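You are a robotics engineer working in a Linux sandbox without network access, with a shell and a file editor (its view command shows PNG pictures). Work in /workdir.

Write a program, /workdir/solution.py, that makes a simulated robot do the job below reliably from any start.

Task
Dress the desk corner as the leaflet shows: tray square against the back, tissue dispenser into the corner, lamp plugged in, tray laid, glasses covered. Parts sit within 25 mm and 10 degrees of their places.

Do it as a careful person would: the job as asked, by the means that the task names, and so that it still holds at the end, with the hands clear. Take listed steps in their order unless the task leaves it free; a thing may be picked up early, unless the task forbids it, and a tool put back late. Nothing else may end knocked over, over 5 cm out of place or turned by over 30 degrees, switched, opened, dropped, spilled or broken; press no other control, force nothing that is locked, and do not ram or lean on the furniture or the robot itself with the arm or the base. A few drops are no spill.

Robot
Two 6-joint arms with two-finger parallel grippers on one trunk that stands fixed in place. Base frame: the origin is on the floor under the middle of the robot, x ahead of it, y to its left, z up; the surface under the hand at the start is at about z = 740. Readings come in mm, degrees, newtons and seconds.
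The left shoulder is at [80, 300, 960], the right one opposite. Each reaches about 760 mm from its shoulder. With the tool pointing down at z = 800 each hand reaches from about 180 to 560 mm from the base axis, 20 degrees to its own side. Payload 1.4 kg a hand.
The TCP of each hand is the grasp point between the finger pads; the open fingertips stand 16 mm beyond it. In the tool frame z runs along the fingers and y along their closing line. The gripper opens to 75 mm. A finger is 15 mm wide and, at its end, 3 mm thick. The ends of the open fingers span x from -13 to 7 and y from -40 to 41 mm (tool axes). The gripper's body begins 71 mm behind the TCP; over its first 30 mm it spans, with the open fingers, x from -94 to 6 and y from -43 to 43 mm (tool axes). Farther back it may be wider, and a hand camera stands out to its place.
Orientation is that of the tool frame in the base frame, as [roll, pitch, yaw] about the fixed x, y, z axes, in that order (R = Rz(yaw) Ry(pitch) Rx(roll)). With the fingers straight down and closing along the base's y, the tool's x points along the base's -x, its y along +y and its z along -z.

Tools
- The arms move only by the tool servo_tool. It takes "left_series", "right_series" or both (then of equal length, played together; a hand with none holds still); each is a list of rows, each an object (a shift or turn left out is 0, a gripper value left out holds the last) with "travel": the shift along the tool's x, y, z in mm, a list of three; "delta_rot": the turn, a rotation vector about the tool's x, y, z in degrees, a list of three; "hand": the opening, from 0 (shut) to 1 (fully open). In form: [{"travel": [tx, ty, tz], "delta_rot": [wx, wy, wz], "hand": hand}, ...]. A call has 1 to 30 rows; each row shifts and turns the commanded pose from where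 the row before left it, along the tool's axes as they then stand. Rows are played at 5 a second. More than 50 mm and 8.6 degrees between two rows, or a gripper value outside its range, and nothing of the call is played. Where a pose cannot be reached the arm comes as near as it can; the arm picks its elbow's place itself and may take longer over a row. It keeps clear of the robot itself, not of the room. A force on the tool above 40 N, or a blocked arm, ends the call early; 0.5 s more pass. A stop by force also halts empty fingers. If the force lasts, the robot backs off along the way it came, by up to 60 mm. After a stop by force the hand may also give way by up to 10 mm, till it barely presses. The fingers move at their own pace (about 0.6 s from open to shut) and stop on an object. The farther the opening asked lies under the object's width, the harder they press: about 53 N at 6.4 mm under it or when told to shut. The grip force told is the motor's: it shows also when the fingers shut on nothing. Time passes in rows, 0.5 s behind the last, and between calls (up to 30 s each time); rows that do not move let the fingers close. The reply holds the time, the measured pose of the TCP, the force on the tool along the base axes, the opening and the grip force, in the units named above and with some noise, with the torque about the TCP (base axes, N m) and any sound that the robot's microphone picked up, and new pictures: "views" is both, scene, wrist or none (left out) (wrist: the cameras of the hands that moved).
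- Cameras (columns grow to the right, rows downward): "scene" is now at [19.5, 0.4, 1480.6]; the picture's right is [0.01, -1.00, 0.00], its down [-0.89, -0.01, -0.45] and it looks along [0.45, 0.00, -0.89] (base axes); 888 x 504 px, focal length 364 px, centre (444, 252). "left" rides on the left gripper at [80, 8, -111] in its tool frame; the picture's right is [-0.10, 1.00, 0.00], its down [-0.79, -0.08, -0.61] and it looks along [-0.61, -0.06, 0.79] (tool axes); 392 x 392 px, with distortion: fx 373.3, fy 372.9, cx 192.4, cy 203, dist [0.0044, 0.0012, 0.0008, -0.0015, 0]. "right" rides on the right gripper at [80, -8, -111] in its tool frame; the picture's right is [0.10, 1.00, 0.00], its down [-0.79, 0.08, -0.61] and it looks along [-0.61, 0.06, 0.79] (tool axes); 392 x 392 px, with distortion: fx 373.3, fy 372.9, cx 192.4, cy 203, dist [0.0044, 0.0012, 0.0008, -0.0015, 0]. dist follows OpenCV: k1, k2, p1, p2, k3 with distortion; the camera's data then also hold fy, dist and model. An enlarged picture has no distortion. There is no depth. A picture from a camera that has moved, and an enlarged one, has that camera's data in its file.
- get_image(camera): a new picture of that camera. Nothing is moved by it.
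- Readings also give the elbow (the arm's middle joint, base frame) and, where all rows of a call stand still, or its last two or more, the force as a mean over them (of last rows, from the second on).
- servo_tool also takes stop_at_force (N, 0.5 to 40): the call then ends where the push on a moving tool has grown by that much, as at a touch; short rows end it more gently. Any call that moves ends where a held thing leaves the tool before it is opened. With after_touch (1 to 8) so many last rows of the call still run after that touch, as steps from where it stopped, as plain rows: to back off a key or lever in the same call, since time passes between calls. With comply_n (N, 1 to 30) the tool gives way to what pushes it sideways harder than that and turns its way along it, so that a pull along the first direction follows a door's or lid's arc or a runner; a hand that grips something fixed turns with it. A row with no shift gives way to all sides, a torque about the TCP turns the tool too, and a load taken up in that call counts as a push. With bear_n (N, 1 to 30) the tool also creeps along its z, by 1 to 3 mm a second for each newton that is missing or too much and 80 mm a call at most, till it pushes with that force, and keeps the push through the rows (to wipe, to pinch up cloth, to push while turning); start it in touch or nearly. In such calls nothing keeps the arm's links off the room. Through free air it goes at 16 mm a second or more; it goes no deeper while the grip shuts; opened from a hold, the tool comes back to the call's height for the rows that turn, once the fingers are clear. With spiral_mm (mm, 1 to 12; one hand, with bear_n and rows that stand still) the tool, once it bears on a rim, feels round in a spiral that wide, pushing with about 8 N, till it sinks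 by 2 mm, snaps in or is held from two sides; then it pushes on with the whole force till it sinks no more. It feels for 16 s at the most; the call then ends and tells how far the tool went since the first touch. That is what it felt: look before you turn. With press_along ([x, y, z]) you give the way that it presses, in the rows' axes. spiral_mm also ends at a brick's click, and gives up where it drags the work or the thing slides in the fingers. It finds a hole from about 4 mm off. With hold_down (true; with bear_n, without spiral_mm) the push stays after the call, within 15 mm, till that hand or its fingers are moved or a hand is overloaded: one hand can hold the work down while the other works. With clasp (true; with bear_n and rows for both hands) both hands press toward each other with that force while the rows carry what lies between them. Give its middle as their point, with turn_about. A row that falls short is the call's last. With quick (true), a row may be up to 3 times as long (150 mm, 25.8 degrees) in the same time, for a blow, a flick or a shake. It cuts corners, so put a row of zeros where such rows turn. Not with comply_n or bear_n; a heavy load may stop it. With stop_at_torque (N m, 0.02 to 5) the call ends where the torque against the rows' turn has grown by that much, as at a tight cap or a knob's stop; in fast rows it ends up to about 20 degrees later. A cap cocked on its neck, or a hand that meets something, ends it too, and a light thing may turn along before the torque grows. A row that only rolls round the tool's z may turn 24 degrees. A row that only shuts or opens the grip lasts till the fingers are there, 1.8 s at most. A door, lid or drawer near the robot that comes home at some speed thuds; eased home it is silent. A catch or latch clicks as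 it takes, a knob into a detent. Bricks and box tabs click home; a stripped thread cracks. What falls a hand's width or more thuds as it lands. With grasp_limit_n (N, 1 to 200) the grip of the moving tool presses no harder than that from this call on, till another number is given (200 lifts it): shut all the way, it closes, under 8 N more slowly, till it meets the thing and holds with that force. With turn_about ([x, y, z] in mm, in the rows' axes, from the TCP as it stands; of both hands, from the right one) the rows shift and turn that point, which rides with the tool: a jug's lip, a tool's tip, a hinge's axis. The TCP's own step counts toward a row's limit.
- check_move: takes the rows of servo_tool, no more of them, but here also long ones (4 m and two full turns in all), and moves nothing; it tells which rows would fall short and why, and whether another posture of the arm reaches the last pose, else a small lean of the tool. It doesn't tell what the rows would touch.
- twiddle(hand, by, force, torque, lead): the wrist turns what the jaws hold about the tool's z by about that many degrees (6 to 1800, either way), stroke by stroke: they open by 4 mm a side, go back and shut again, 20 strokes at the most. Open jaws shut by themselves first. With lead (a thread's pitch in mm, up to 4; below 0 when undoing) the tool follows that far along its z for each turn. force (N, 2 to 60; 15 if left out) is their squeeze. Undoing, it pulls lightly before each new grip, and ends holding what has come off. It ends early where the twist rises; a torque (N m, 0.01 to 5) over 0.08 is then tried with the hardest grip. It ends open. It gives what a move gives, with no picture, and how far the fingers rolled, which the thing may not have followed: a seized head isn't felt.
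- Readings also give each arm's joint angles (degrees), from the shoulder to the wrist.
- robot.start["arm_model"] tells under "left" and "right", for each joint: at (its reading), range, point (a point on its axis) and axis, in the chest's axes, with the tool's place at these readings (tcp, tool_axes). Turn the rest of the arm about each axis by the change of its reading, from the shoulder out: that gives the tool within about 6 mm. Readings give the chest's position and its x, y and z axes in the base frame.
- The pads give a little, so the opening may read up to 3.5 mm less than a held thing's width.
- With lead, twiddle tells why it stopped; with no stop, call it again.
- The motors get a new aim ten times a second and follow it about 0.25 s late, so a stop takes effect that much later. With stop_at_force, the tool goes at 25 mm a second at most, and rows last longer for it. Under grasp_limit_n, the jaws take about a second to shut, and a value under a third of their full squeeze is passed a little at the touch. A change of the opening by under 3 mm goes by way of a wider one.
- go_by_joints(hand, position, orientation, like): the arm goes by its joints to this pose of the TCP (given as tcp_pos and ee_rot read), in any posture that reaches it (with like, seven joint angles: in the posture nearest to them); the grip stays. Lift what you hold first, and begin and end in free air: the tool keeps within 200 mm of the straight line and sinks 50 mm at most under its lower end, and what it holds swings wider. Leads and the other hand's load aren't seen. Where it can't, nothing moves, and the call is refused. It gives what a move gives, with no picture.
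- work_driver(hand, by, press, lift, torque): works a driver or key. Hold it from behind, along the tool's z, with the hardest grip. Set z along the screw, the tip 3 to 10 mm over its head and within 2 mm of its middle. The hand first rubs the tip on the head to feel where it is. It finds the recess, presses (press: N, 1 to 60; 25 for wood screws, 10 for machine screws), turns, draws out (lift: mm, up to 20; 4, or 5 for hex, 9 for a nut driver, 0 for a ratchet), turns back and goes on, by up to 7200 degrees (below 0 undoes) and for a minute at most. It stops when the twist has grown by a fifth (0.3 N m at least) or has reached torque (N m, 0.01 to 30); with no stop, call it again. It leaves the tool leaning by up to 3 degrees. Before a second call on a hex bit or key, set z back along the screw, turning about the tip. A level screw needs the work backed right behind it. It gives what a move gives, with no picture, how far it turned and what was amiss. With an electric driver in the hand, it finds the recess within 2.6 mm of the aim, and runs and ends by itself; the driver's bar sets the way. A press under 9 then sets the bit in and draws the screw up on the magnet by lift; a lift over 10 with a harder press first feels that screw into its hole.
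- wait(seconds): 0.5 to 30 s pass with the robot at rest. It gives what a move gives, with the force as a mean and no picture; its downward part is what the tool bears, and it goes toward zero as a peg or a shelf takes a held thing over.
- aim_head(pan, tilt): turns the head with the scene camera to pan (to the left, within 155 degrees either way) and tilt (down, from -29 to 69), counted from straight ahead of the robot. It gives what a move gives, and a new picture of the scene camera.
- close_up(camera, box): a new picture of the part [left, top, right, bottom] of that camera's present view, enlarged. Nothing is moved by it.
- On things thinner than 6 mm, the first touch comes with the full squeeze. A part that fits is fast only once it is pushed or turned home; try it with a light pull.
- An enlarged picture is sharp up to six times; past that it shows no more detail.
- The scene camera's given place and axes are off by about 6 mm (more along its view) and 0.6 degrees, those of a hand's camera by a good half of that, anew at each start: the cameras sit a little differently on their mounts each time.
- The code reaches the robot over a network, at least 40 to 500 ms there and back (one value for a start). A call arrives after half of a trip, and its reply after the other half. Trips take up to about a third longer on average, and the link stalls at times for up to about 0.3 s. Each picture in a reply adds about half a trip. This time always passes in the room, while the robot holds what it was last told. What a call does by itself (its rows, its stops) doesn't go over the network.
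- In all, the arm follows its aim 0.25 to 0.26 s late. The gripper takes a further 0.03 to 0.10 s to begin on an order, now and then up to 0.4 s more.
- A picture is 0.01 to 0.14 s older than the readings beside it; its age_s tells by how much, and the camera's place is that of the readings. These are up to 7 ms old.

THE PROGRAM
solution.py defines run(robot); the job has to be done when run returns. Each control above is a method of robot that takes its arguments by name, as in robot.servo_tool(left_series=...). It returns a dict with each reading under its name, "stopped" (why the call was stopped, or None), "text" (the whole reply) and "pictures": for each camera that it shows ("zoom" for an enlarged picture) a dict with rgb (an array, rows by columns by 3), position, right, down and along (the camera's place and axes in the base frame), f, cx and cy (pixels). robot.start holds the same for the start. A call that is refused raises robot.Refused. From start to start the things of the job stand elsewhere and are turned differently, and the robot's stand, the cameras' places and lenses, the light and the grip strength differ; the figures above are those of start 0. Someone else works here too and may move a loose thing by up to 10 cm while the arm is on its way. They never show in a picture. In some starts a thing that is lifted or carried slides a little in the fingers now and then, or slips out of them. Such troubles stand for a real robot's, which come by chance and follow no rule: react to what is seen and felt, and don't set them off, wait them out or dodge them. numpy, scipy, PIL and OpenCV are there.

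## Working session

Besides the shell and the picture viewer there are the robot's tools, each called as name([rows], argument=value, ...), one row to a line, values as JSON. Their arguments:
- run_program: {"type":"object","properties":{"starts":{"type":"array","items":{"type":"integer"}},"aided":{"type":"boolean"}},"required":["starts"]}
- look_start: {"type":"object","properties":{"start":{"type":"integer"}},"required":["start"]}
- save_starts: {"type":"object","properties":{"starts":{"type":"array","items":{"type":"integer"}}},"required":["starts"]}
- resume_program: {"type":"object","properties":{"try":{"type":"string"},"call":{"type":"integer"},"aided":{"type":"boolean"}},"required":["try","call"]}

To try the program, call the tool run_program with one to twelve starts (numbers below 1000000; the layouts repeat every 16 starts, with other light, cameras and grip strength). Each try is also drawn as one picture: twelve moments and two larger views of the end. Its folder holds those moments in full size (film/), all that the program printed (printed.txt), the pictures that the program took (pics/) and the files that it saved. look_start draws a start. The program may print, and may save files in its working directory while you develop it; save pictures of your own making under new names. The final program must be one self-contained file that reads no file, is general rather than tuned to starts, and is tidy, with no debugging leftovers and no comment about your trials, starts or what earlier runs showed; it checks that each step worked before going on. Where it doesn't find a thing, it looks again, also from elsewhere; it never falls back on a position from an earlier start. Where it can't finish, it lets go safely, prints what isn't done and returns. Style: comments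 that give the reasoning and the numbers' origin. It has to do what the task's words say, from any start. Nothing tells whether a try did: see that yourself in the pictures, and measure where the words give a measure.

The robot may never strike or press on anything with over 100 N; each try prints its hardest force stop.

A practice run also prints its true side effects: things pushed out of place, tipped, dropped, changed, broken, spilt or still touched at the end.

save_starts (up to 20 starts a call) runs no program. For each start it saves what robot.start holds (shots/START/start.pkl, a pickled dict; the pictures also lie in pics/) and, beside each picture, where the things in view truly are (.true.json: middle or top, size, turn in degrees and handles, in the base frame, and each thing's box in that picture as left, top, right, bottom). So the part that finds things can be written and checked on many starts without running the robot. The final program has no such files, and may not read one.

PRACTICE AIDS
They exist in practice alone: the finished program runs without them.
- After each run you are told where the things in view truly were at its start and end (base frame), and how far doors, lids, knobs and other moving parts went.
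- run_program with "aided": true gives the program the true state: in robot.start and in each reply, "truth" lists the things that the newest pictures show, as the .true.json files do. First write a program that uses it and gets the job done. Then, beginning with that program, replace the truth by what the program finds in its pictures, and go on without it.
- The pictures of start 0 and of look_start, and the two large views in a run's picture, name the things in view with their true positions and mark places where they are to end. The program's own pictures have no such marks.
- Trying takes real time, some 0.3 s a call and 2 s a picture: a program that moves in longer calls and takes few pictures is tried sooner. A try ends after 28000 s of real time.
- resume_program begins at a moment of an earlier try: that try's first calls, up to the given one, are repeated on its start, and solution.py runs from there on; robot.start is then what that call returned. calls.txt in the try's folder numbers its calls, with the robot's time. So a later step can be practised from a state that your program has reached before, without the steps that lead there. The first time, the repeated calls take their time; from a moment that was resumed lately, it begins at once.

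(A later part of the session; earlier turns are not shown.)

View /workdir/tmp/a.png

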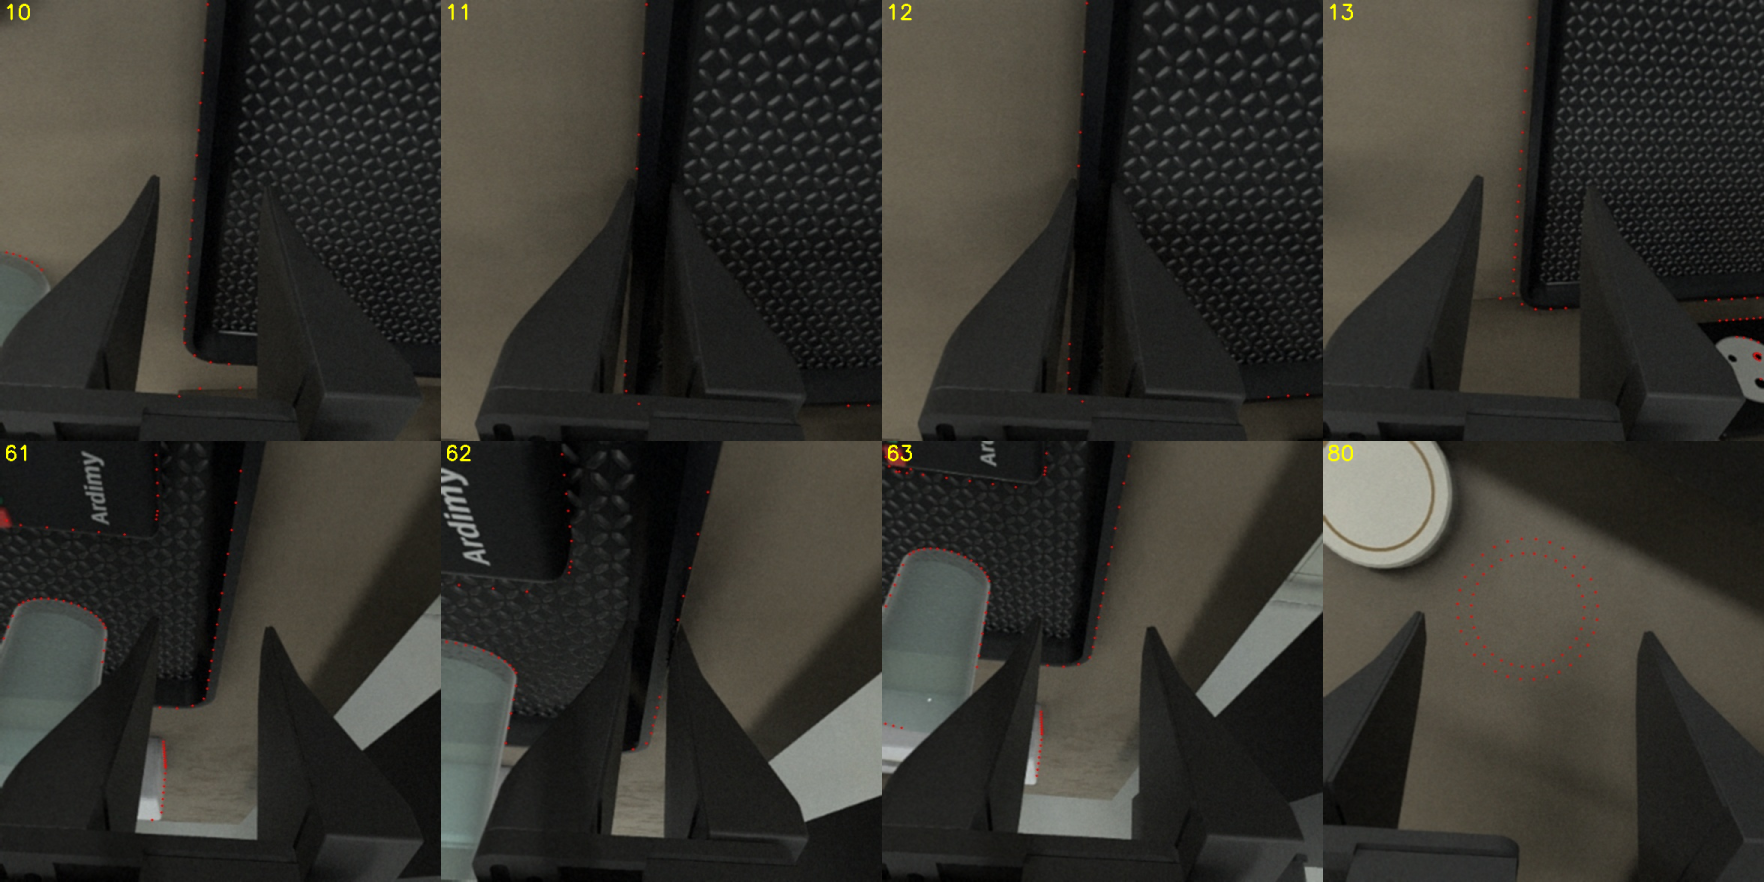

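```bash
cd /workdir && wc -l src/*.py && cat src/e_arm.py
```

```text
  183 src/a_geometry.py
  282 src/b_vision.py
  235 src/c_things.py
  113 src/d_kinematics.py
  230 src/e_arm.py
  222 src/f_desk.py
  189 src/g_plan.py
  376 src/h_task.py
 1830 total


# ---------------------------------------------------------------------------
# Moving an arm, and knowing where its hand truly is
# ---------------------------------------------------------------------------
PARKED = np.array([120, -10, 95, 80, 0, 0]) * DEG  # beside the trunk, out of the scene camera's sight
BRISK, STEADY, GENTLE = 32.0, 16.0, 5.0  # mean mm a row; the fastest rows are half as long again


def finger_outline(width):
    """The fingers' edges as the hand camera sees them, in the tool frame."""
    def part(a, b, side, inward, count, start, end):
        a, b = [(np.array(p) + (0, width / 2, 0)) * (1, side, 1) for p in (a, b)]
        return line(a + (b - a) * start, a + (b - a) * end, inward, DARK, count)

    tip, knee, heel = (6.35, 2.6, 14.6), (6.55, 7.35, -12.6), (6.7, 24, -52.5)
    parts = []
    for side in (-1, 1):
        parts += [part(tip, knee, side, (0, -side, 0), 12, 0.1, 0.9),
                  part(knee, heel, side, (0, -side, 0), 16, 0.1, 0.6)]
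        if width > 20:
            parts.append(part((-11.2, -0.4, 7.2), (-51.6, 2.5, -36.7), side, (0, side, 0), 12, 0.2, 0.9))
    return np.vstack(parts)


def finger_screens(width):
    """Hulls, in the tool frame, of what the hand hides from its own camera."""
    hulls = [Hull.around(grid((-90, 7), (-70, 70), (-66, -100)))]
    end = [(9, -1.5, 18), (9, 5, 18), (-13, -1.5, 12), (9, 10, -12), (-35, -1.5, -12), (9, -1.5, -12)]
    root = [(9, -1.5, -10), (9, 9, -10), (-34, -1.5, -10), (9, 28, -52), (9, 28, -70), (-85, 0, -70), (9, 0, -70)]
    return hulls + [Hull.around((np.array(points) + (0, width / 2, 0)) * (1, side, 1))
                    for points in (end, root) for side in (-1, 1)]


class Arm:
    def __init__(self, robot, side):
        self.robot, self.side = robot, side
        self.parked = PARKED * (SIDES[side], 1, 1, 1, 1, 1)
        self.errors, self.covariance = np.zeros(len(ERROR_TERMS) + 1), np.eye(len(ERROR_TERMS) + 1)
        self.held, self.hold, self.grasp = None, None, None  # hold: the held thing's pose in the tool frame
        self.load = NO_LOAD
        self.q, self.mount = None, None  # mount: the camera's pose in the tool frame
        self.read(robot.start)
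        self.aim = self.reading  # the commanded pose, from which the next rows count

    # -- where the hand is --------------------------------------------------
    def read(self, reply):
        T = shift(*reply[self.side + "_tcp_pos"])
        T[:3, :3] = Rotation.from_euler("xyz", reply[self.side + "_ee_rot"], degrees=True).as_matrix()
        self.width = reply[self.side + "_grip_width"]
        before, self.reading, self.q = self.q, T, joints_for(self.side, T)[0]
        if before is not None:  # the local error terms fade over some 60 degrees of joint travel
            keep = np.r_[np.ones(len(self.errors) - 6), np.full(6, math.exp(-norm(self.q - before) / (60 * DEG)))]
            self.errors = self.errors * keep
            self.covariance = self.covariance * np.outer(keep, keep) + np.diag(1 - keep ** 2)
        self.carry_along()

    def carry_along(self):
        if self.held:
            T = self.T @ self.hold
            if not self.held.lifted:  # it stays flat on the desk, however the hand tilts
                pinch = apply(inv(self.hold), PINCH)
                T = standing(*apply(T, pinch)[:2], DESK_Z, yaw_of(T)) @ shift(*-pinch[:2])
            self.held.T = T

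    def error(self, q):
        rates, sag = error_rates(self.side, q, self.load)
        return twist(rates @ self.errors + sag)

    @property
    def T(self):
        """The tool's true pose."""
        return self.reading @ self.error(self.q)

    def postures(self, T, rounds=1):
        """Joint readings that truly bring the tool to T, and the angle left to the limits."""
        q, slack = joints_for(self.side, T)
        for _ in range(rounds):
            q, slack = joints_for(self.side, T @ inv(self.error(q)))
        return q, slack

    def guess(self):
        rates = error_rates(self.side, self.q, self.load)[0]
        return Guess(self.T, np.linalg.cholesky(rates @ self.covariance @ rates.T))

    def learn(self, guess):
        """Kalman update of the error terms from a fitted guess of the present pose."""
        gain = self.covariance @ error_rates(self.side, self.q, self.load)[0].T @ inv(guess.root).T
        self.errors = self.errors + gain @ guess.u
        self.covariance = self.covariance - gain @ (np.eye(6) - guess.covariance) @ gain.T
        self.carry_along()

    def view(self):
        view = View(self.send(self.aim[None], views="wrist")["pictures"][self.side])
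        if self.mount is None:
            self.mount = inv(self.reading) @ view.T
        view.T = self.T @ self.mount
        view.screens = [hull.at(inv(self.mount)) for hull in finger_screens(self.width)]
        return view

    def calibrate_mount(self):
        """Find the camera's place on the hand from the fingers' outlines at three openings."""
        root = np.diag([2.4, 1.6, 4.6] + [0.2 * DEG] * 3)  # the mounts' scatter, in the camera's axes
        for width in (OPEN, 35, 0):
            self.grip(width)
            view = self.view()
            view.screens = []
            gap = self.width if width else -2.1  # shut pads are pressed in
            mount, fingers = Guess(self.mount, root), Guess(np.eye(4), np.zeros(6), lambda _: finger_outline(gap))
            fit_outlines(view, mount, np.eye(4), [fingers], (18, 12, 8, 5, 3, 2.5))
            if fingers.share > 0.5:
                self.mount, root = mount.T, root @ np.linalg.cholesky(mount.covariance)
        self.grip(OPEN)

    def clearance(self, q, width, solids, loaded=False):
        """For each posture, the least gap from the arm, and its load, to the solids and to the robot."""
        frames = link_frames(self.side, q)
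        tool, hand = frames[6] @ self.error(q), hand_balls(self.side, width)
        links = np.concatenate([apply(frames[4], [(0, 0, 0), (0, 0, -WRIST / 2)]),
                                apply(frames[3], [(0, 0, z) for z in range(0, -250, -50)])], 1)
        centres, radii = np.concatenate([apply(tool, hand[:, :3]), links], 1), np.r_[hand[:, 3], np.full(7, 42)]
        # The fingers have to come near the desk top, the rest should not.
        above = (centres[..., 2] - radii)[:, 2 * len(FINGER_BALLS):].min(1) - DESK_Z - Tray.FLOOR
        # The servo keeps the hand off the robot by its readings, so both poses have to be clear.
        found = [above, gaps(solids + ROBOT_PARTS[self.side], centres, radii),
                 gaps([ROBOT_BODY], apply(frames[6], hand[:, :3]), hand[:, 3]) - 2]
        if loaded and self.held:
            found.append(gaps(solids + ROBOT_PARTS[self.side], apply(tool @ self.hold, self.held.skin), 0))
        return np.min(found, axis=0)

    def hulls(self):
        """What the arm hides from the scene camera."""
        frames, hand = link_frames(self.side, self.q), hand_balls(self.side, self.width)
        around = np.vstack([np.eye(3), -np.eye(3), unit(grid(*[(-1, 1)] * 3))])
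        parts = [apply(self.T, (hand[:, None, :3] + (hand[:, None, 3:] + 6) * around).reshape(-1, 3))]
        parts += [np.vstack([frames[k][:3, 3] + 60 * around, frames[k + 1][:3, 3] + 60 * around]) for k in (1, 2, 3, 4)]
        return [Hull.around(points) for points in parts]

    # -- moving -------------------------------------------------------------
    def send(self, poses, width=None, **options):
        """Play one row for each commanded pose; returns the last reply."""
        steps = twist_of(inv(np.concatenate([self.aim[None], poses[:-1]])) @ poses)
        rows = [{"travel": step[:3].tolist(), "delta_rot": (step[3:] / DEG).tolist()} for step in steps]
        if width is not None:
            rows[0]["hand"] = float(np.clip(width / OPEN, 0, 1))
        for first in range(0, len(rows), 30):
            reply = self.robot.servo_tool(**{self.side + "_series": rows[first:first + 30]}, **options)
            self.read(reply)
            self.aim = poses[first:first + 30][-1]
            # A row that falls short also ends the call, but only the text says so.
            if reply["stopped"] or "out of reach" in reply["text"]:
                self.aim = self.reading
                raise Trouble(f"the {self.side} arm stopped: {reply['stopped'] or 'out of reach'}")
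            if self.held and not self.grasp.fits(self.width):
                raise Trouble(f"the {self.held.name} slipped out of the fingers")
        return reply

    def grip(self, width, force=200):
        self.send(np.array([self.aim] * (1 if force == 200 else 4)), width, grasp_limit_n=force)

    def lag(self):
        """How far each joint stays behind its command through friction (measured in small steps)."""
        shoulder = abs(gravity_torques(link_frames(self.side, self.q))[1])
        return np.array([0.17, 0.17 + 0.03 * shoulder, 0.17, 0.13, 0.2, 0.15]) * DEG

    def command(self, q):
        """The command that holds these postures against the load, were there no friction."""
        return q - load_torques(link_frames(self.side, q), self.load) / STIFFNESS

    def follow(self, q, pace, width=None, **options):
        """Move along closely spaced postures, easing in and out."""
        lag, poses = self.lag(), tool_at(self.side, q)
        extra = joints_for(self.side, self.aim)[0] - self.command(self.q)
        lead = np.clip(extra, -lag, lag)
        # What the command had beyond friction fades out, so that a change of load comes softly.
        fading = 1 + int(np.abs(extra - lead).max() / (1.5 * DEG))
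        steps = twist_of(inv(poses[:-1]) @ poses[1:])
        # A row may shift 50 mm and turn 8.6 degrees, so a degree counts as 7 mm.
        way = np.r_[0, np.cumsum(np.maximum(norm(steps[:, :3]), 7 * norm(steps[:, 3:]) / DEG) + 1e-6)]
        t = np.linspace(0, 1, math.ceil(way[-1] / pace) + fading + 1)[1:]
        t = t - 0.3 * np.sin(2 * math.pi * t) / (2 * math.pi) * (1 if pace == BRISK else 2)
        rows = np.stack([np.interp(t * way[-1], way, angles) for angles in q.T], 1)
        commands = self.command(rows) + np.outer(np.maximum(1 - np.arange(1, len(t) + 1) / fading, 0), extra - lead)
        for command, step in zip(commands, np.diff(np.vstack([self.q, rows]), axis=0)):
            lead = np.clip(lead + 4 * step, -lag, lag)  # each joint is led by its lag in the way that it goes
            command += lead
        return self.send(tool_at(self.side, np.vstack([commands, commands[-1]])), width, **options)

    def line(self, T):
        """Postures along the straight way from here to the true pose T."""
        q, slack = self.postures(between(self.T, T, 12), 2)
        if slack[1:].min() < -6 * DEG or np.abs(np.diff(q, axis=0)).max() > 30 * DEG:
            raise Trouble(f"the {self.side} arm can't go straight there")
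        return q

    def reach(self, T, pace=STEADY, width=None, **options):
        return self.follow(self.line(T), pace, width, **options)

    def carry(self, place, pace=GENTLE, push=None, point=None):
        """Move the load straight to this pose; it bears its weight, or pushes with a force at a point of it.

        The joints are so soft that a command beyond a surface would skid along it.  So the command
        stays at the surface, and each joint is led by just the angle that yields the force.
        """
        force = self.held.weight * UP if push is None else push
        self.load = -force, apply(self.hold, self.held.skin.mean(0) if point is None else point)
        self.reach(place @ inv(self.hold), pace)

    def relax(self):
        T, self.load = self.T, NO_LOAD
        self.reach(T)

    def settle(self, T, tolerance=1.0, tries=3):
        """Nudge the joints till the tool is within tolerance of the true pose T."""
        for _ in range(tries):
            if norm(self.T[:3, 3] - T[:3, 3]) < tolerance:
                break
            wanted, command = self.postures(T, 2)[0], joints_for(self.side, self.aim)[0]
            way, extra = np.sign(wanted - self.q), command - self.command(self.q)
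            # A joint that goes on keeps the lead that it has; one that turns back first crosses its friction.
            led = self.command(wanted) + way * np.clip(way * extra, self.lag() * 0.8, 2.5 * DEG)
            command = np.where(np.abs(wanted - self.q) > 0.04 * DEG, led, command)
            self.send(tool_at(self.side, np.array([command] * 2)))

    def reset_aim(self, q):
        """Command a posture in absolute terms, which rids the rows' origin of any drift."""
        T = tool_at(self.side, q)
        angles = Rotation.from_matrix(T[:3, :3]).as_euler("xyz", degrees=True)
        self.read(self.robot.go_by_joints(hand=self.side, position=T[:3, 3].tolist(), orientation=angles.tolist()))
        self.aim = T
```

```bash
cd /workdir && cat src/h_task.py
```

```text
# ---------------------------------------------------------------------------
# The job
# ---------------------------------------------------------------------------
class Step:
    """A place on the leaflet, in the corner's frame, and the things that can fill it."""

    def __init__(self, name, things, corner, x, y, z, on=None):
        self.name, self.things, self.home, self.on = name, things, corner.T @ shift(x, y, z), on
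        self.tries = 0
        for thing in things:
            thing.homes.append(self.home)

    def goal(self):
        under = self.on and self.on.filled_by(1)
        return shift(*(under.T - self.on.home)[:2, 3]) @ self.home if under else self.home

    def filled_by(self, share):
        """The thing that sits here within this share of the task's 25 mm and 10 degrees."""
        for thing in self.things:
            if thing.T is not None:
                off = inv(self.goal()) @ thing.T
                turned = abs(wrap(yaw_of(off), thing.period)) if thing.period else 0
                if norm(off[:3, 3]) < share * thing.allowance and max(turned, tilt_of(off)) < share * 10 * DEG:
                    return thing
        return None

    def done(self):
        """Well inside the limits is wanted, but after three tries inside them will do."""
        return self.filled_by(0.4 if self.tries < 3 else 0.85) is not None


class Job:
    def __init__(self, robot):
        self.robot, self.desk = robot, Desk(robot)
        self.arms, self.steps = [Arm(robot, side) for side in SIDES], []

    def list_steps(self):
        """The leaflet's steps in its order; the places were measured on its plan of the desk."""
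        desk, corner, floor = self.desk, self.desk.corner, Tray.FLOOR
        sides = (("left", 105), ("right", -105))
        glasses = [Step(f"the {side} tumbler", desk.tumblers, corner, -180, y, floor) for side, y in sides]
        self.steps = [Step("the tray", [desk.tray], corner, -133.5, 0, 0),
                      Step("the tissue dispenser", [desk.dispenser], corner, -114, 336, 0),
                      Step("the lamp", [desk.lamp], corner, -23.5, 0, 53.5),
                      *[Step(f"the {side} bottle", desk.bottles, corner, -64, y, floor) for side, y in sides],
                      Step("the remote", [desk.remote], corner, -149, 0, floor), *glasses,
                      *[Step(f"the {side} cover", desk.covers, corner, -180, y, floor + Cover.SEAT, glass)
                        for (side, y), glass in zip(sides, glasses)]]

    # -- getting about ------------------------------------------------------
    def go(self, arm, T):
        self.park(*[other for other in self.arms if other is not arm])
        arm.follow(plan_route(arm, T, self.desk.solids(arm.held)), STEADY if arm.held else BRISK)

    def park(self, *arms):
        for arm in arms:
            if np.abs(arm.q - arm.parked).max() > 5 * DEG:
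                goal = tool_at(arm.side, arm.parked) @ arm.error(arm.parked)
                arm.follow(plan_route(arm, goal, self.desk.solids(arm.held)), BRISK)
                arm.reset_aim(arm.parked)

    def look(self, arm, wanted=None):
        """Glance with the hand camera; the wanted thing has to be about where it is expected."""
        view, sightings = self.desk.glance(arm)
        if wanted and not (wanted in sightings and sightings[wanted].stays):
            raise Trouble(f"the {wanted.name} is not where it was")
        return view

    def vantages(self, arm):
        """Poses high over the desk, from which the hand camera looks down ahead."""
        inward = -SIDES[arm.side]
        poses = from_polar(arm.side, grid(np.arange(-60, 61, 20) * DEG * inward, (250, 330, 410), (940, 1000),
                                          np.array([-50, 0, 50]) * DEG, np.array([-15, 0, 15]) * DEG, [0]))
        q, slack = arm.postures(poses)
        return poses[(slack > 4 * DEG) & (arm.clearance(q, OPEN, self.desk.solids()) > 30)]

    def shown_from(self, arm, poses, points):
        """For each pose, which points the hand camera would show between and above the fingers."""
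        shown, hulls = [], self.desk.hulls()
        for camera in poses @ arm.mount:
            right, down, ahead = apply(inv(camera), points).T
            seen = (np.abs(right) < 0.42 * ahead) & (down > -0.45 * ahead) & (down < 0.02 * ahead)
            for hull in hulls:
                seen[seen] = ~hull.hides(camera[:3, 3], points[seen], -3)
            shown.append(seen)
        return np.array(shown)

    def get_bearings(self, arm):
        """Learn the arm's errors from three far-apart views of what the scene camera has found."""
        poses = self.vantages(arm)
        marks = np.vstack([apply(thing.T, thing.skin[::3]) for thing in self.desk.known(self.desk.leaflet)])
        merit, q = np.sqrt(self.shown_from(arm, poses, marks).sum(1)), arm.postures(poses)[0]
        for _ in range(3):
            k = merit.argmax()
            self.go(arm, poses[k])
            self.desk.seek_missing(self.look(arm), 3)
            merit *= np.minimum(norm(q - q[k]) / (70 * DEG), 1)

    def hunt(self, things):
        """Look for lost things with the hand cameras, first where the scene camera can't see."""
        desk = self.desk
        places = desk.places(25, 20) + 15 * UP
        hidden = np.any([hull.hides(desk.scene_pose[:3, 3], places) for hull in desk.hulls()], 0)
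        worth = np.where(hidden, 1.0, 0.1)
        options = [(arm, poses) for arm in self.arms for poses in [self.vantages(arm)]]
        shown = np.vstack([self.shown_from(arm, poses, places) for arm, poses in options])
        options = [(arm, T) for arm, poses in options for T in poses]
        for _ in range(14):
            if any(thing.T is not None for thing in things):
                return
            k = (shown @ worth).argmax()
            arm, T = options[k]
            self.go(arm, T)
            desk.seek_missing(self.look(arm), 3)
            worth[shown[k]] *= 0.2
        raise Trouble(f"the {things[0].name} can't be found")

    # -- taking and leaving -------------------------------------------------
    def take(self, arm, thing, grasp, turned=0.0):
        in_thing, arm.grasp = turn(2, turned) @ grasp.T, grasp
        arm.grip(grasp.opening)
        T = thing.T @ in_thing
        self.go(arm, plan_approach(arm, T, apply(T, PINCH), self.desk.solids(thing)))
        self.look(arm, thing)
        # A second look from close by, with the fingers not yet round it.
        T = thing.T @ in_thing
        arm.reach(between(arm.T, T, 3)[1])
        self.look(arm, thing)
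        T = thing.T @ in_thing
        arm.reach(T, 8)
        arm.settle(T)
        miss = twist_of(inv(arm.T) @ T)
        if norm(miss[:3]) > 5:
            raise Trouble(f"the fingers met something on the way to the {thing.name}")
        arm.grip(0 if grasp.opening > grasp.size else OPEN, thing.squeeze)
        print("DEV took", thing.name, arm.width, miss[:3])
        if not grasp.fits(arm.width):
            raise Trouble(f"the {thing.name} was not caught")
        # The pads centre it and square it; what is left of the miss lies in their plane.
        thing.T = thing.T @ turn(2, turned)
        arm.held, arm.hold = thing, twist(miss * (1, 0, 1, 0, 1, 0)) @ inv(grasp.T)

    def leave(self, arm, T):
        """Let go of the load, which rests in the pose T, and draw back."""
        thing, grasp = arm.held, arm.grasp
        arm.relax()
        arm.held, thing.T, thing.doubt = None, T, 3
        arm.grip(grasp.opening)
        arm.reach(plan_approach(arm, arm.T, apply(arm.T, PINCH), self.desk.solids(thing)), 10)
        self.look(arm)

    def stand(self, arm, height):
        self.leave(arm, standing(*arm.held.T[:2, 3], height, yaw_of(arm.held.T)))

    def lower(self, arm, place, height):
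        """From this height over the place, bring the load down till it rests there."""
        above = shift(0, 0, height) @ place
        arm.carry(above)
        arm.settle(above @ inv(arm.hold))
        arm.carry(place, 3)
        arm.carry(place, push=-1.5 * UP)
        print("DEV put", arm.held.name, twist_of(inv(place) @ arm.held.T) * (1, 1, 1, 57, 57, 57))
        return arm.held.T[2, 3] - place[2, 3] < 5

    def set_down(self, arm, place):
        self.go(arm, shift(0, 0, LIFT) @ place @ inv(arm.hold))
        self.look(arm)
        if not self.lower(arm, place, 7):
            raise Trouble(f"something lies under the {arm.held.name}")

    def transfer(self, move, step=None):
        arm, thing, desk = move.arm, move.thing, self.desk
        print("DEV move", arm.side, thing.name, round(move.cost, 1), move.place[:3, 3], move.final, thing.grasps.index(move.grasp))
        self.take(arm, thing, move.grasp, move.take_turn)
        arm.carry(shift(0, 0, LIFT) @ thing.T, 8)
        self.look(arm)
        if move.final and thing is desk.lamp:
            return self.plug_in(arm, step.goal())
        if move.final and step.on:
            return self.cover(arm, move.place, step)
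        if move.final and thing is desk.dispenser:
            # It comes down clear of both boards and is then slid against them.
            into_corner = desk.corner.T[:3, :3] @ (1, 1, 0)
            self.set_down(arm, shift(*-14 * into_corner) @ move.place)
            arm.carry(move.place, 3, 0.7 * into_corner)
            arm.carry(move.place, push=2.5 * into_corner - UP)
        else:
            self.set_down(arm, move.place)
        self.stand(arm, move.place[2, 3])

    def plug_in(self, arm, home):
        """Line the pins up by sight, let them find their holes under a light push, then press them home."""
        def at(depth):
            return home @ shift(depth - Lamp.PINS)

        def press(force, depth):
            arm.carry(at(depth), 1.5, force * home[:3, 0] + Lamp.weight * UP, Lamp.TIPS)
            return depth_now()

        def depth_now():
            print("DEV tips", apply(inv(at(0)) @ arm.held.T, Lamp.TIPS) - Lamp.TIPS, norm(arm.load[0]).round(1), _terr(arm.held))
            return apply(inv(at(0)) @ arm.held.T, Lamp.TIPS)[0] - Lamp.TIPS[0]

        self.go(arm, at(-45) @ inv(arm.hold))
        self.look(arm)
        for _ in range(3):
            for gap in (14, 5):
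                arm.carry(at(-gap))
                self.look(arm)
            arm.settle(at(-3) @ inv(arm.hold), 0.5)
            self.look(arm)
            press(0, 0)
            depth = press(5, press(2.5, 0))
            if depth < 3.5:
                # The tips bear on the face.  A spiral, wider upward where the sight is less sure, finds the holes.
                t = np.linspace(0, 1, 60)
                offsets = shift(0, 4 * t * np.sin(7 * math.pi * t), 6 * t * np.cos(7 * math.pi * t))
                arm.follow(arm.postures(at(press(3, depth)) @ offsets @ inv(arm.hold), 2)[0], 2)
                depth = press(5, depth_now())
            if depth >= 3.5:
                break
        else:
            raise Trouble("the lamp's pins did not find their holes")
        for force in (9, 13, 16, 19, 22, 25):  # the contacts give way at about 18 N
            before, depth = depth, press(force, min(depth + 1, Lamp.PINS))
            if force > 20 and depth > Lamp.PINS - 2.5 and depth < before + 1:
                break
        press(0, depth)
        if press(-3, depth) < Lamp.PINS - 4:
            raise Trouble("the lamp does not hold in the socket")
        self.leave(arm, home)

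    def cover(self, arm, place, step):
        """The cover has 2.5 mm of play on the glass, so it is lined up by sight from just above."""
        def seat():
            return shift(*(step.goal() - place)[:3, 3]) @ place

        self.go(arm, shift(0, 0, 50) @ seat() @ inv(arm.hold))
        self.look(arm)
        for _ in range(3):
            arm.carry(shift(0, 0, 24) @ seat())
            self.look(arm)
            arm.settle(shift(0, 0, 22) @ seat() @ inv(arm.hold))
            self.look(arm)
            if self.lower(arm, seat(), 20):
                return self.stand(arm, place[2, 3])
        raise Trouble("the cover does not go over the glass")

    def boxes_in(self, solids, thing):
        """Whether these solids would touch the thing, or leave no good grasp of it."""
        gap = gaps(solids, apply(thing.T[None], thing.skin), 0)[0]
        if not 10 < gap < FAR:
            return gap < FAR
        now, then = [min(grasp_costs(arm, thing, thing.grasps, thing.T[None], self.desk.solids(thing) + more)[0].min()
                         for arm in self.arms) for more in ([], solids)]
        return then > now + 4

    def move_aside(self, thing, keep_out=()):
        wanted = [solid for step in self.steps[1:] if thing not in step.things
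                  for solid in step.things[0].solids_at(step.home)]
        move = plan_move(self.desk, self.arms, thing, [], [*keep_out, *wanted])
        if move is None:
            raise Trouble(f"the {thing.name} is in the way and can't be moved")
        self.transfer(move)

    def slide_tray(self):
        desk, tray = self.desk, self.desk.tray
        way, blockers = plan_slide(desk)
        if blockers:
            return self.move_aside(blockers[0], [Tray.bulk.at(T) for T in way])
        options = []
        for arm in self.arms:
            costs = grasp_costs(arm, tray, tray.grasps, way, desk.solids(tray))[0]
            for grasp, cost in zip(tray.grasps, costs.T):
                count = np.r_[cost, np.inf].argmax()  # how far along the way this grasp can follow
                if count > 3:
                    from_front = apply(inv(desk.corner.T) @ way[-1] @ grasp.T, PINCH)[0] < -240
                    merit = count + (4 + 2 * from_front) * (count == len(way)) - cost[0] - cost[:count].mean()
                    options.append((merit, arm, grasp, count))
        if not options:
            raise Trouble("no rim of the tray can be reached")
        _, arm, grasp, count = max(options, key=lambda option: option[0])
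        print("DEV slide", arm.side, count, tray.grasps.index(grasp), grasp.T[:3, 3])
        self.take(arm, tray, grasp)
        moved = np.cumsum(np.r_[0, norm(np.diff(apply(way, tray.skin), axis=0)).max(1)])[:count]
        for leg in np.unique(moved // 50):  # after each 50 mm, see how it has slewed in the grip
            place = way[:count][moved // 50 == leg][-1]
            arm.carry(place, 8, 1.5 * unit((place - tray.T)[:3, 3]), np.zeros(3))  # 1.5 N: its drag on the desk
            arm.settle(place @ inv(arm.hold), 3, 2)
            self.look(arm)
            print("DEV tray", twist_of(inv(place) @ tray.T) * (1, 1, 1, 57, 57, 57))
        if count == len(way):
            arm.carry(way[-1], push=5 * desk.corner.T[:3, 0] - UP, point=np.zeros(3))
            print("DEV tray", twist_of(inv(place) @ tray.T) * (1, 1, 1, 57, 57, 57))
        self.stand(arm, DESK_Z)

    # -- the whole ------------------------------------------------------------
    def work_on(self, step):
        desk = self.desk
        placed = [other.filled_by(0.85) for other in self.steps if other is not step]
        things = [thing for thing in step.things if thing not in placed]
        if all(thing.T is None for thing in things):
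            self.hunt(things)
        if things[0] is desk.tray:
            return self.slide_tray()
        goal = step.goal()
        for other in desk.known(desk.corner, desk.leaflet, desk.tray, *placed):
            if other not in things and self.boxes_in(things[0].solids_at(goal), other):
                return self.move_aside(other)
        goals = [goal, goal @ turn(2, math.pi)] if things[0].period == math.pi else [goal]
        moves = [plan_move(desk, self.arms, thing, goals) for thing in things if thing.T is not None]
        move = min(filter(None, moves), key=lambda move: move.cost, default=None)
        if move is None:
            raise Trouble(f"no way was found to bring {step.name}")
        self.transfer(move, step)

    def put_away(self, arm):
        """Stand the load at the nearest free place that the grasp allows."""
        thing = arm.held
        if thing is self.desk.lamp:  # its pins may be in the socket
            arm.carry(shift(*-30 * thing.T[:3, 0]) @ thing.T)
        if thing.lifted:
            arm.carry(shift(0, 0, 20) @ thing.T)
            places, costs = stopovers(self.desk, thing, [])
            more, turns = grasp_costs(arm, thing, [arm.grasp], places, self.desk.solids(thing), 30 * DEG)
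            k = (costs + more[:, 0]).argmin()
            self.set_down(arm, places[k] @ turn(2, turns[k, 0]))
        self.stand(arm, places[k, 2, 3] if thing.lifted else DESK_Z)

    def recover(self):
        """Empty the hands and draw them back from whatever they were at."""
        for arm in self.arms:
            if arm.held and arm.grasp.fits(arm.width):
                self.put_away(arm)
            elif np.abs(arm.q - arm.parked).max() > 5 * DEG:
                if arm.held:
                    arm.held.T, arm.held = None, None
                arm.relax()
                if arm.grasp:
                    arm.grip(arm.grasp.opening)
                arm.reach(plan_approach(arm, arm.T, apply(arm.T, PINCH), self.desk.solids()), 10)

    def prepare(self):
        for arm in self.arms:  # the hands start over the desk, where nothing is known yet
            if arm.T[2, 3] < 1010:
                arm.reach(shift(0, 0, 1020 - arm.T[2, 3]) @ arm.T)
            arm.reset_aim(arm.parked)
            arm.calibrate_mount()
        self.robot.aim_head(pan=0, tilt=60)
        self.desk.survey()
        self.list_steps()
        for arm in self.arms:
            self.get_bearings(arm)

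    def work(self):
        while True:
            try:
                self.park(*self.arms)
                self.desk.survey()
                step = next((step for step in self.steps if not step.done() and step.tries < 6), None)
                if step is None:
                    return
                step.tries += 1
                self.work_on(step)
            except Trouble as trouble:
                print(trouble)
                self.recover()


def run(robot):
    job = Job(robot)
    job.prepare()
    job.work()
    print("Not done:", [step.name for step in job.steps if not step.done()])
```

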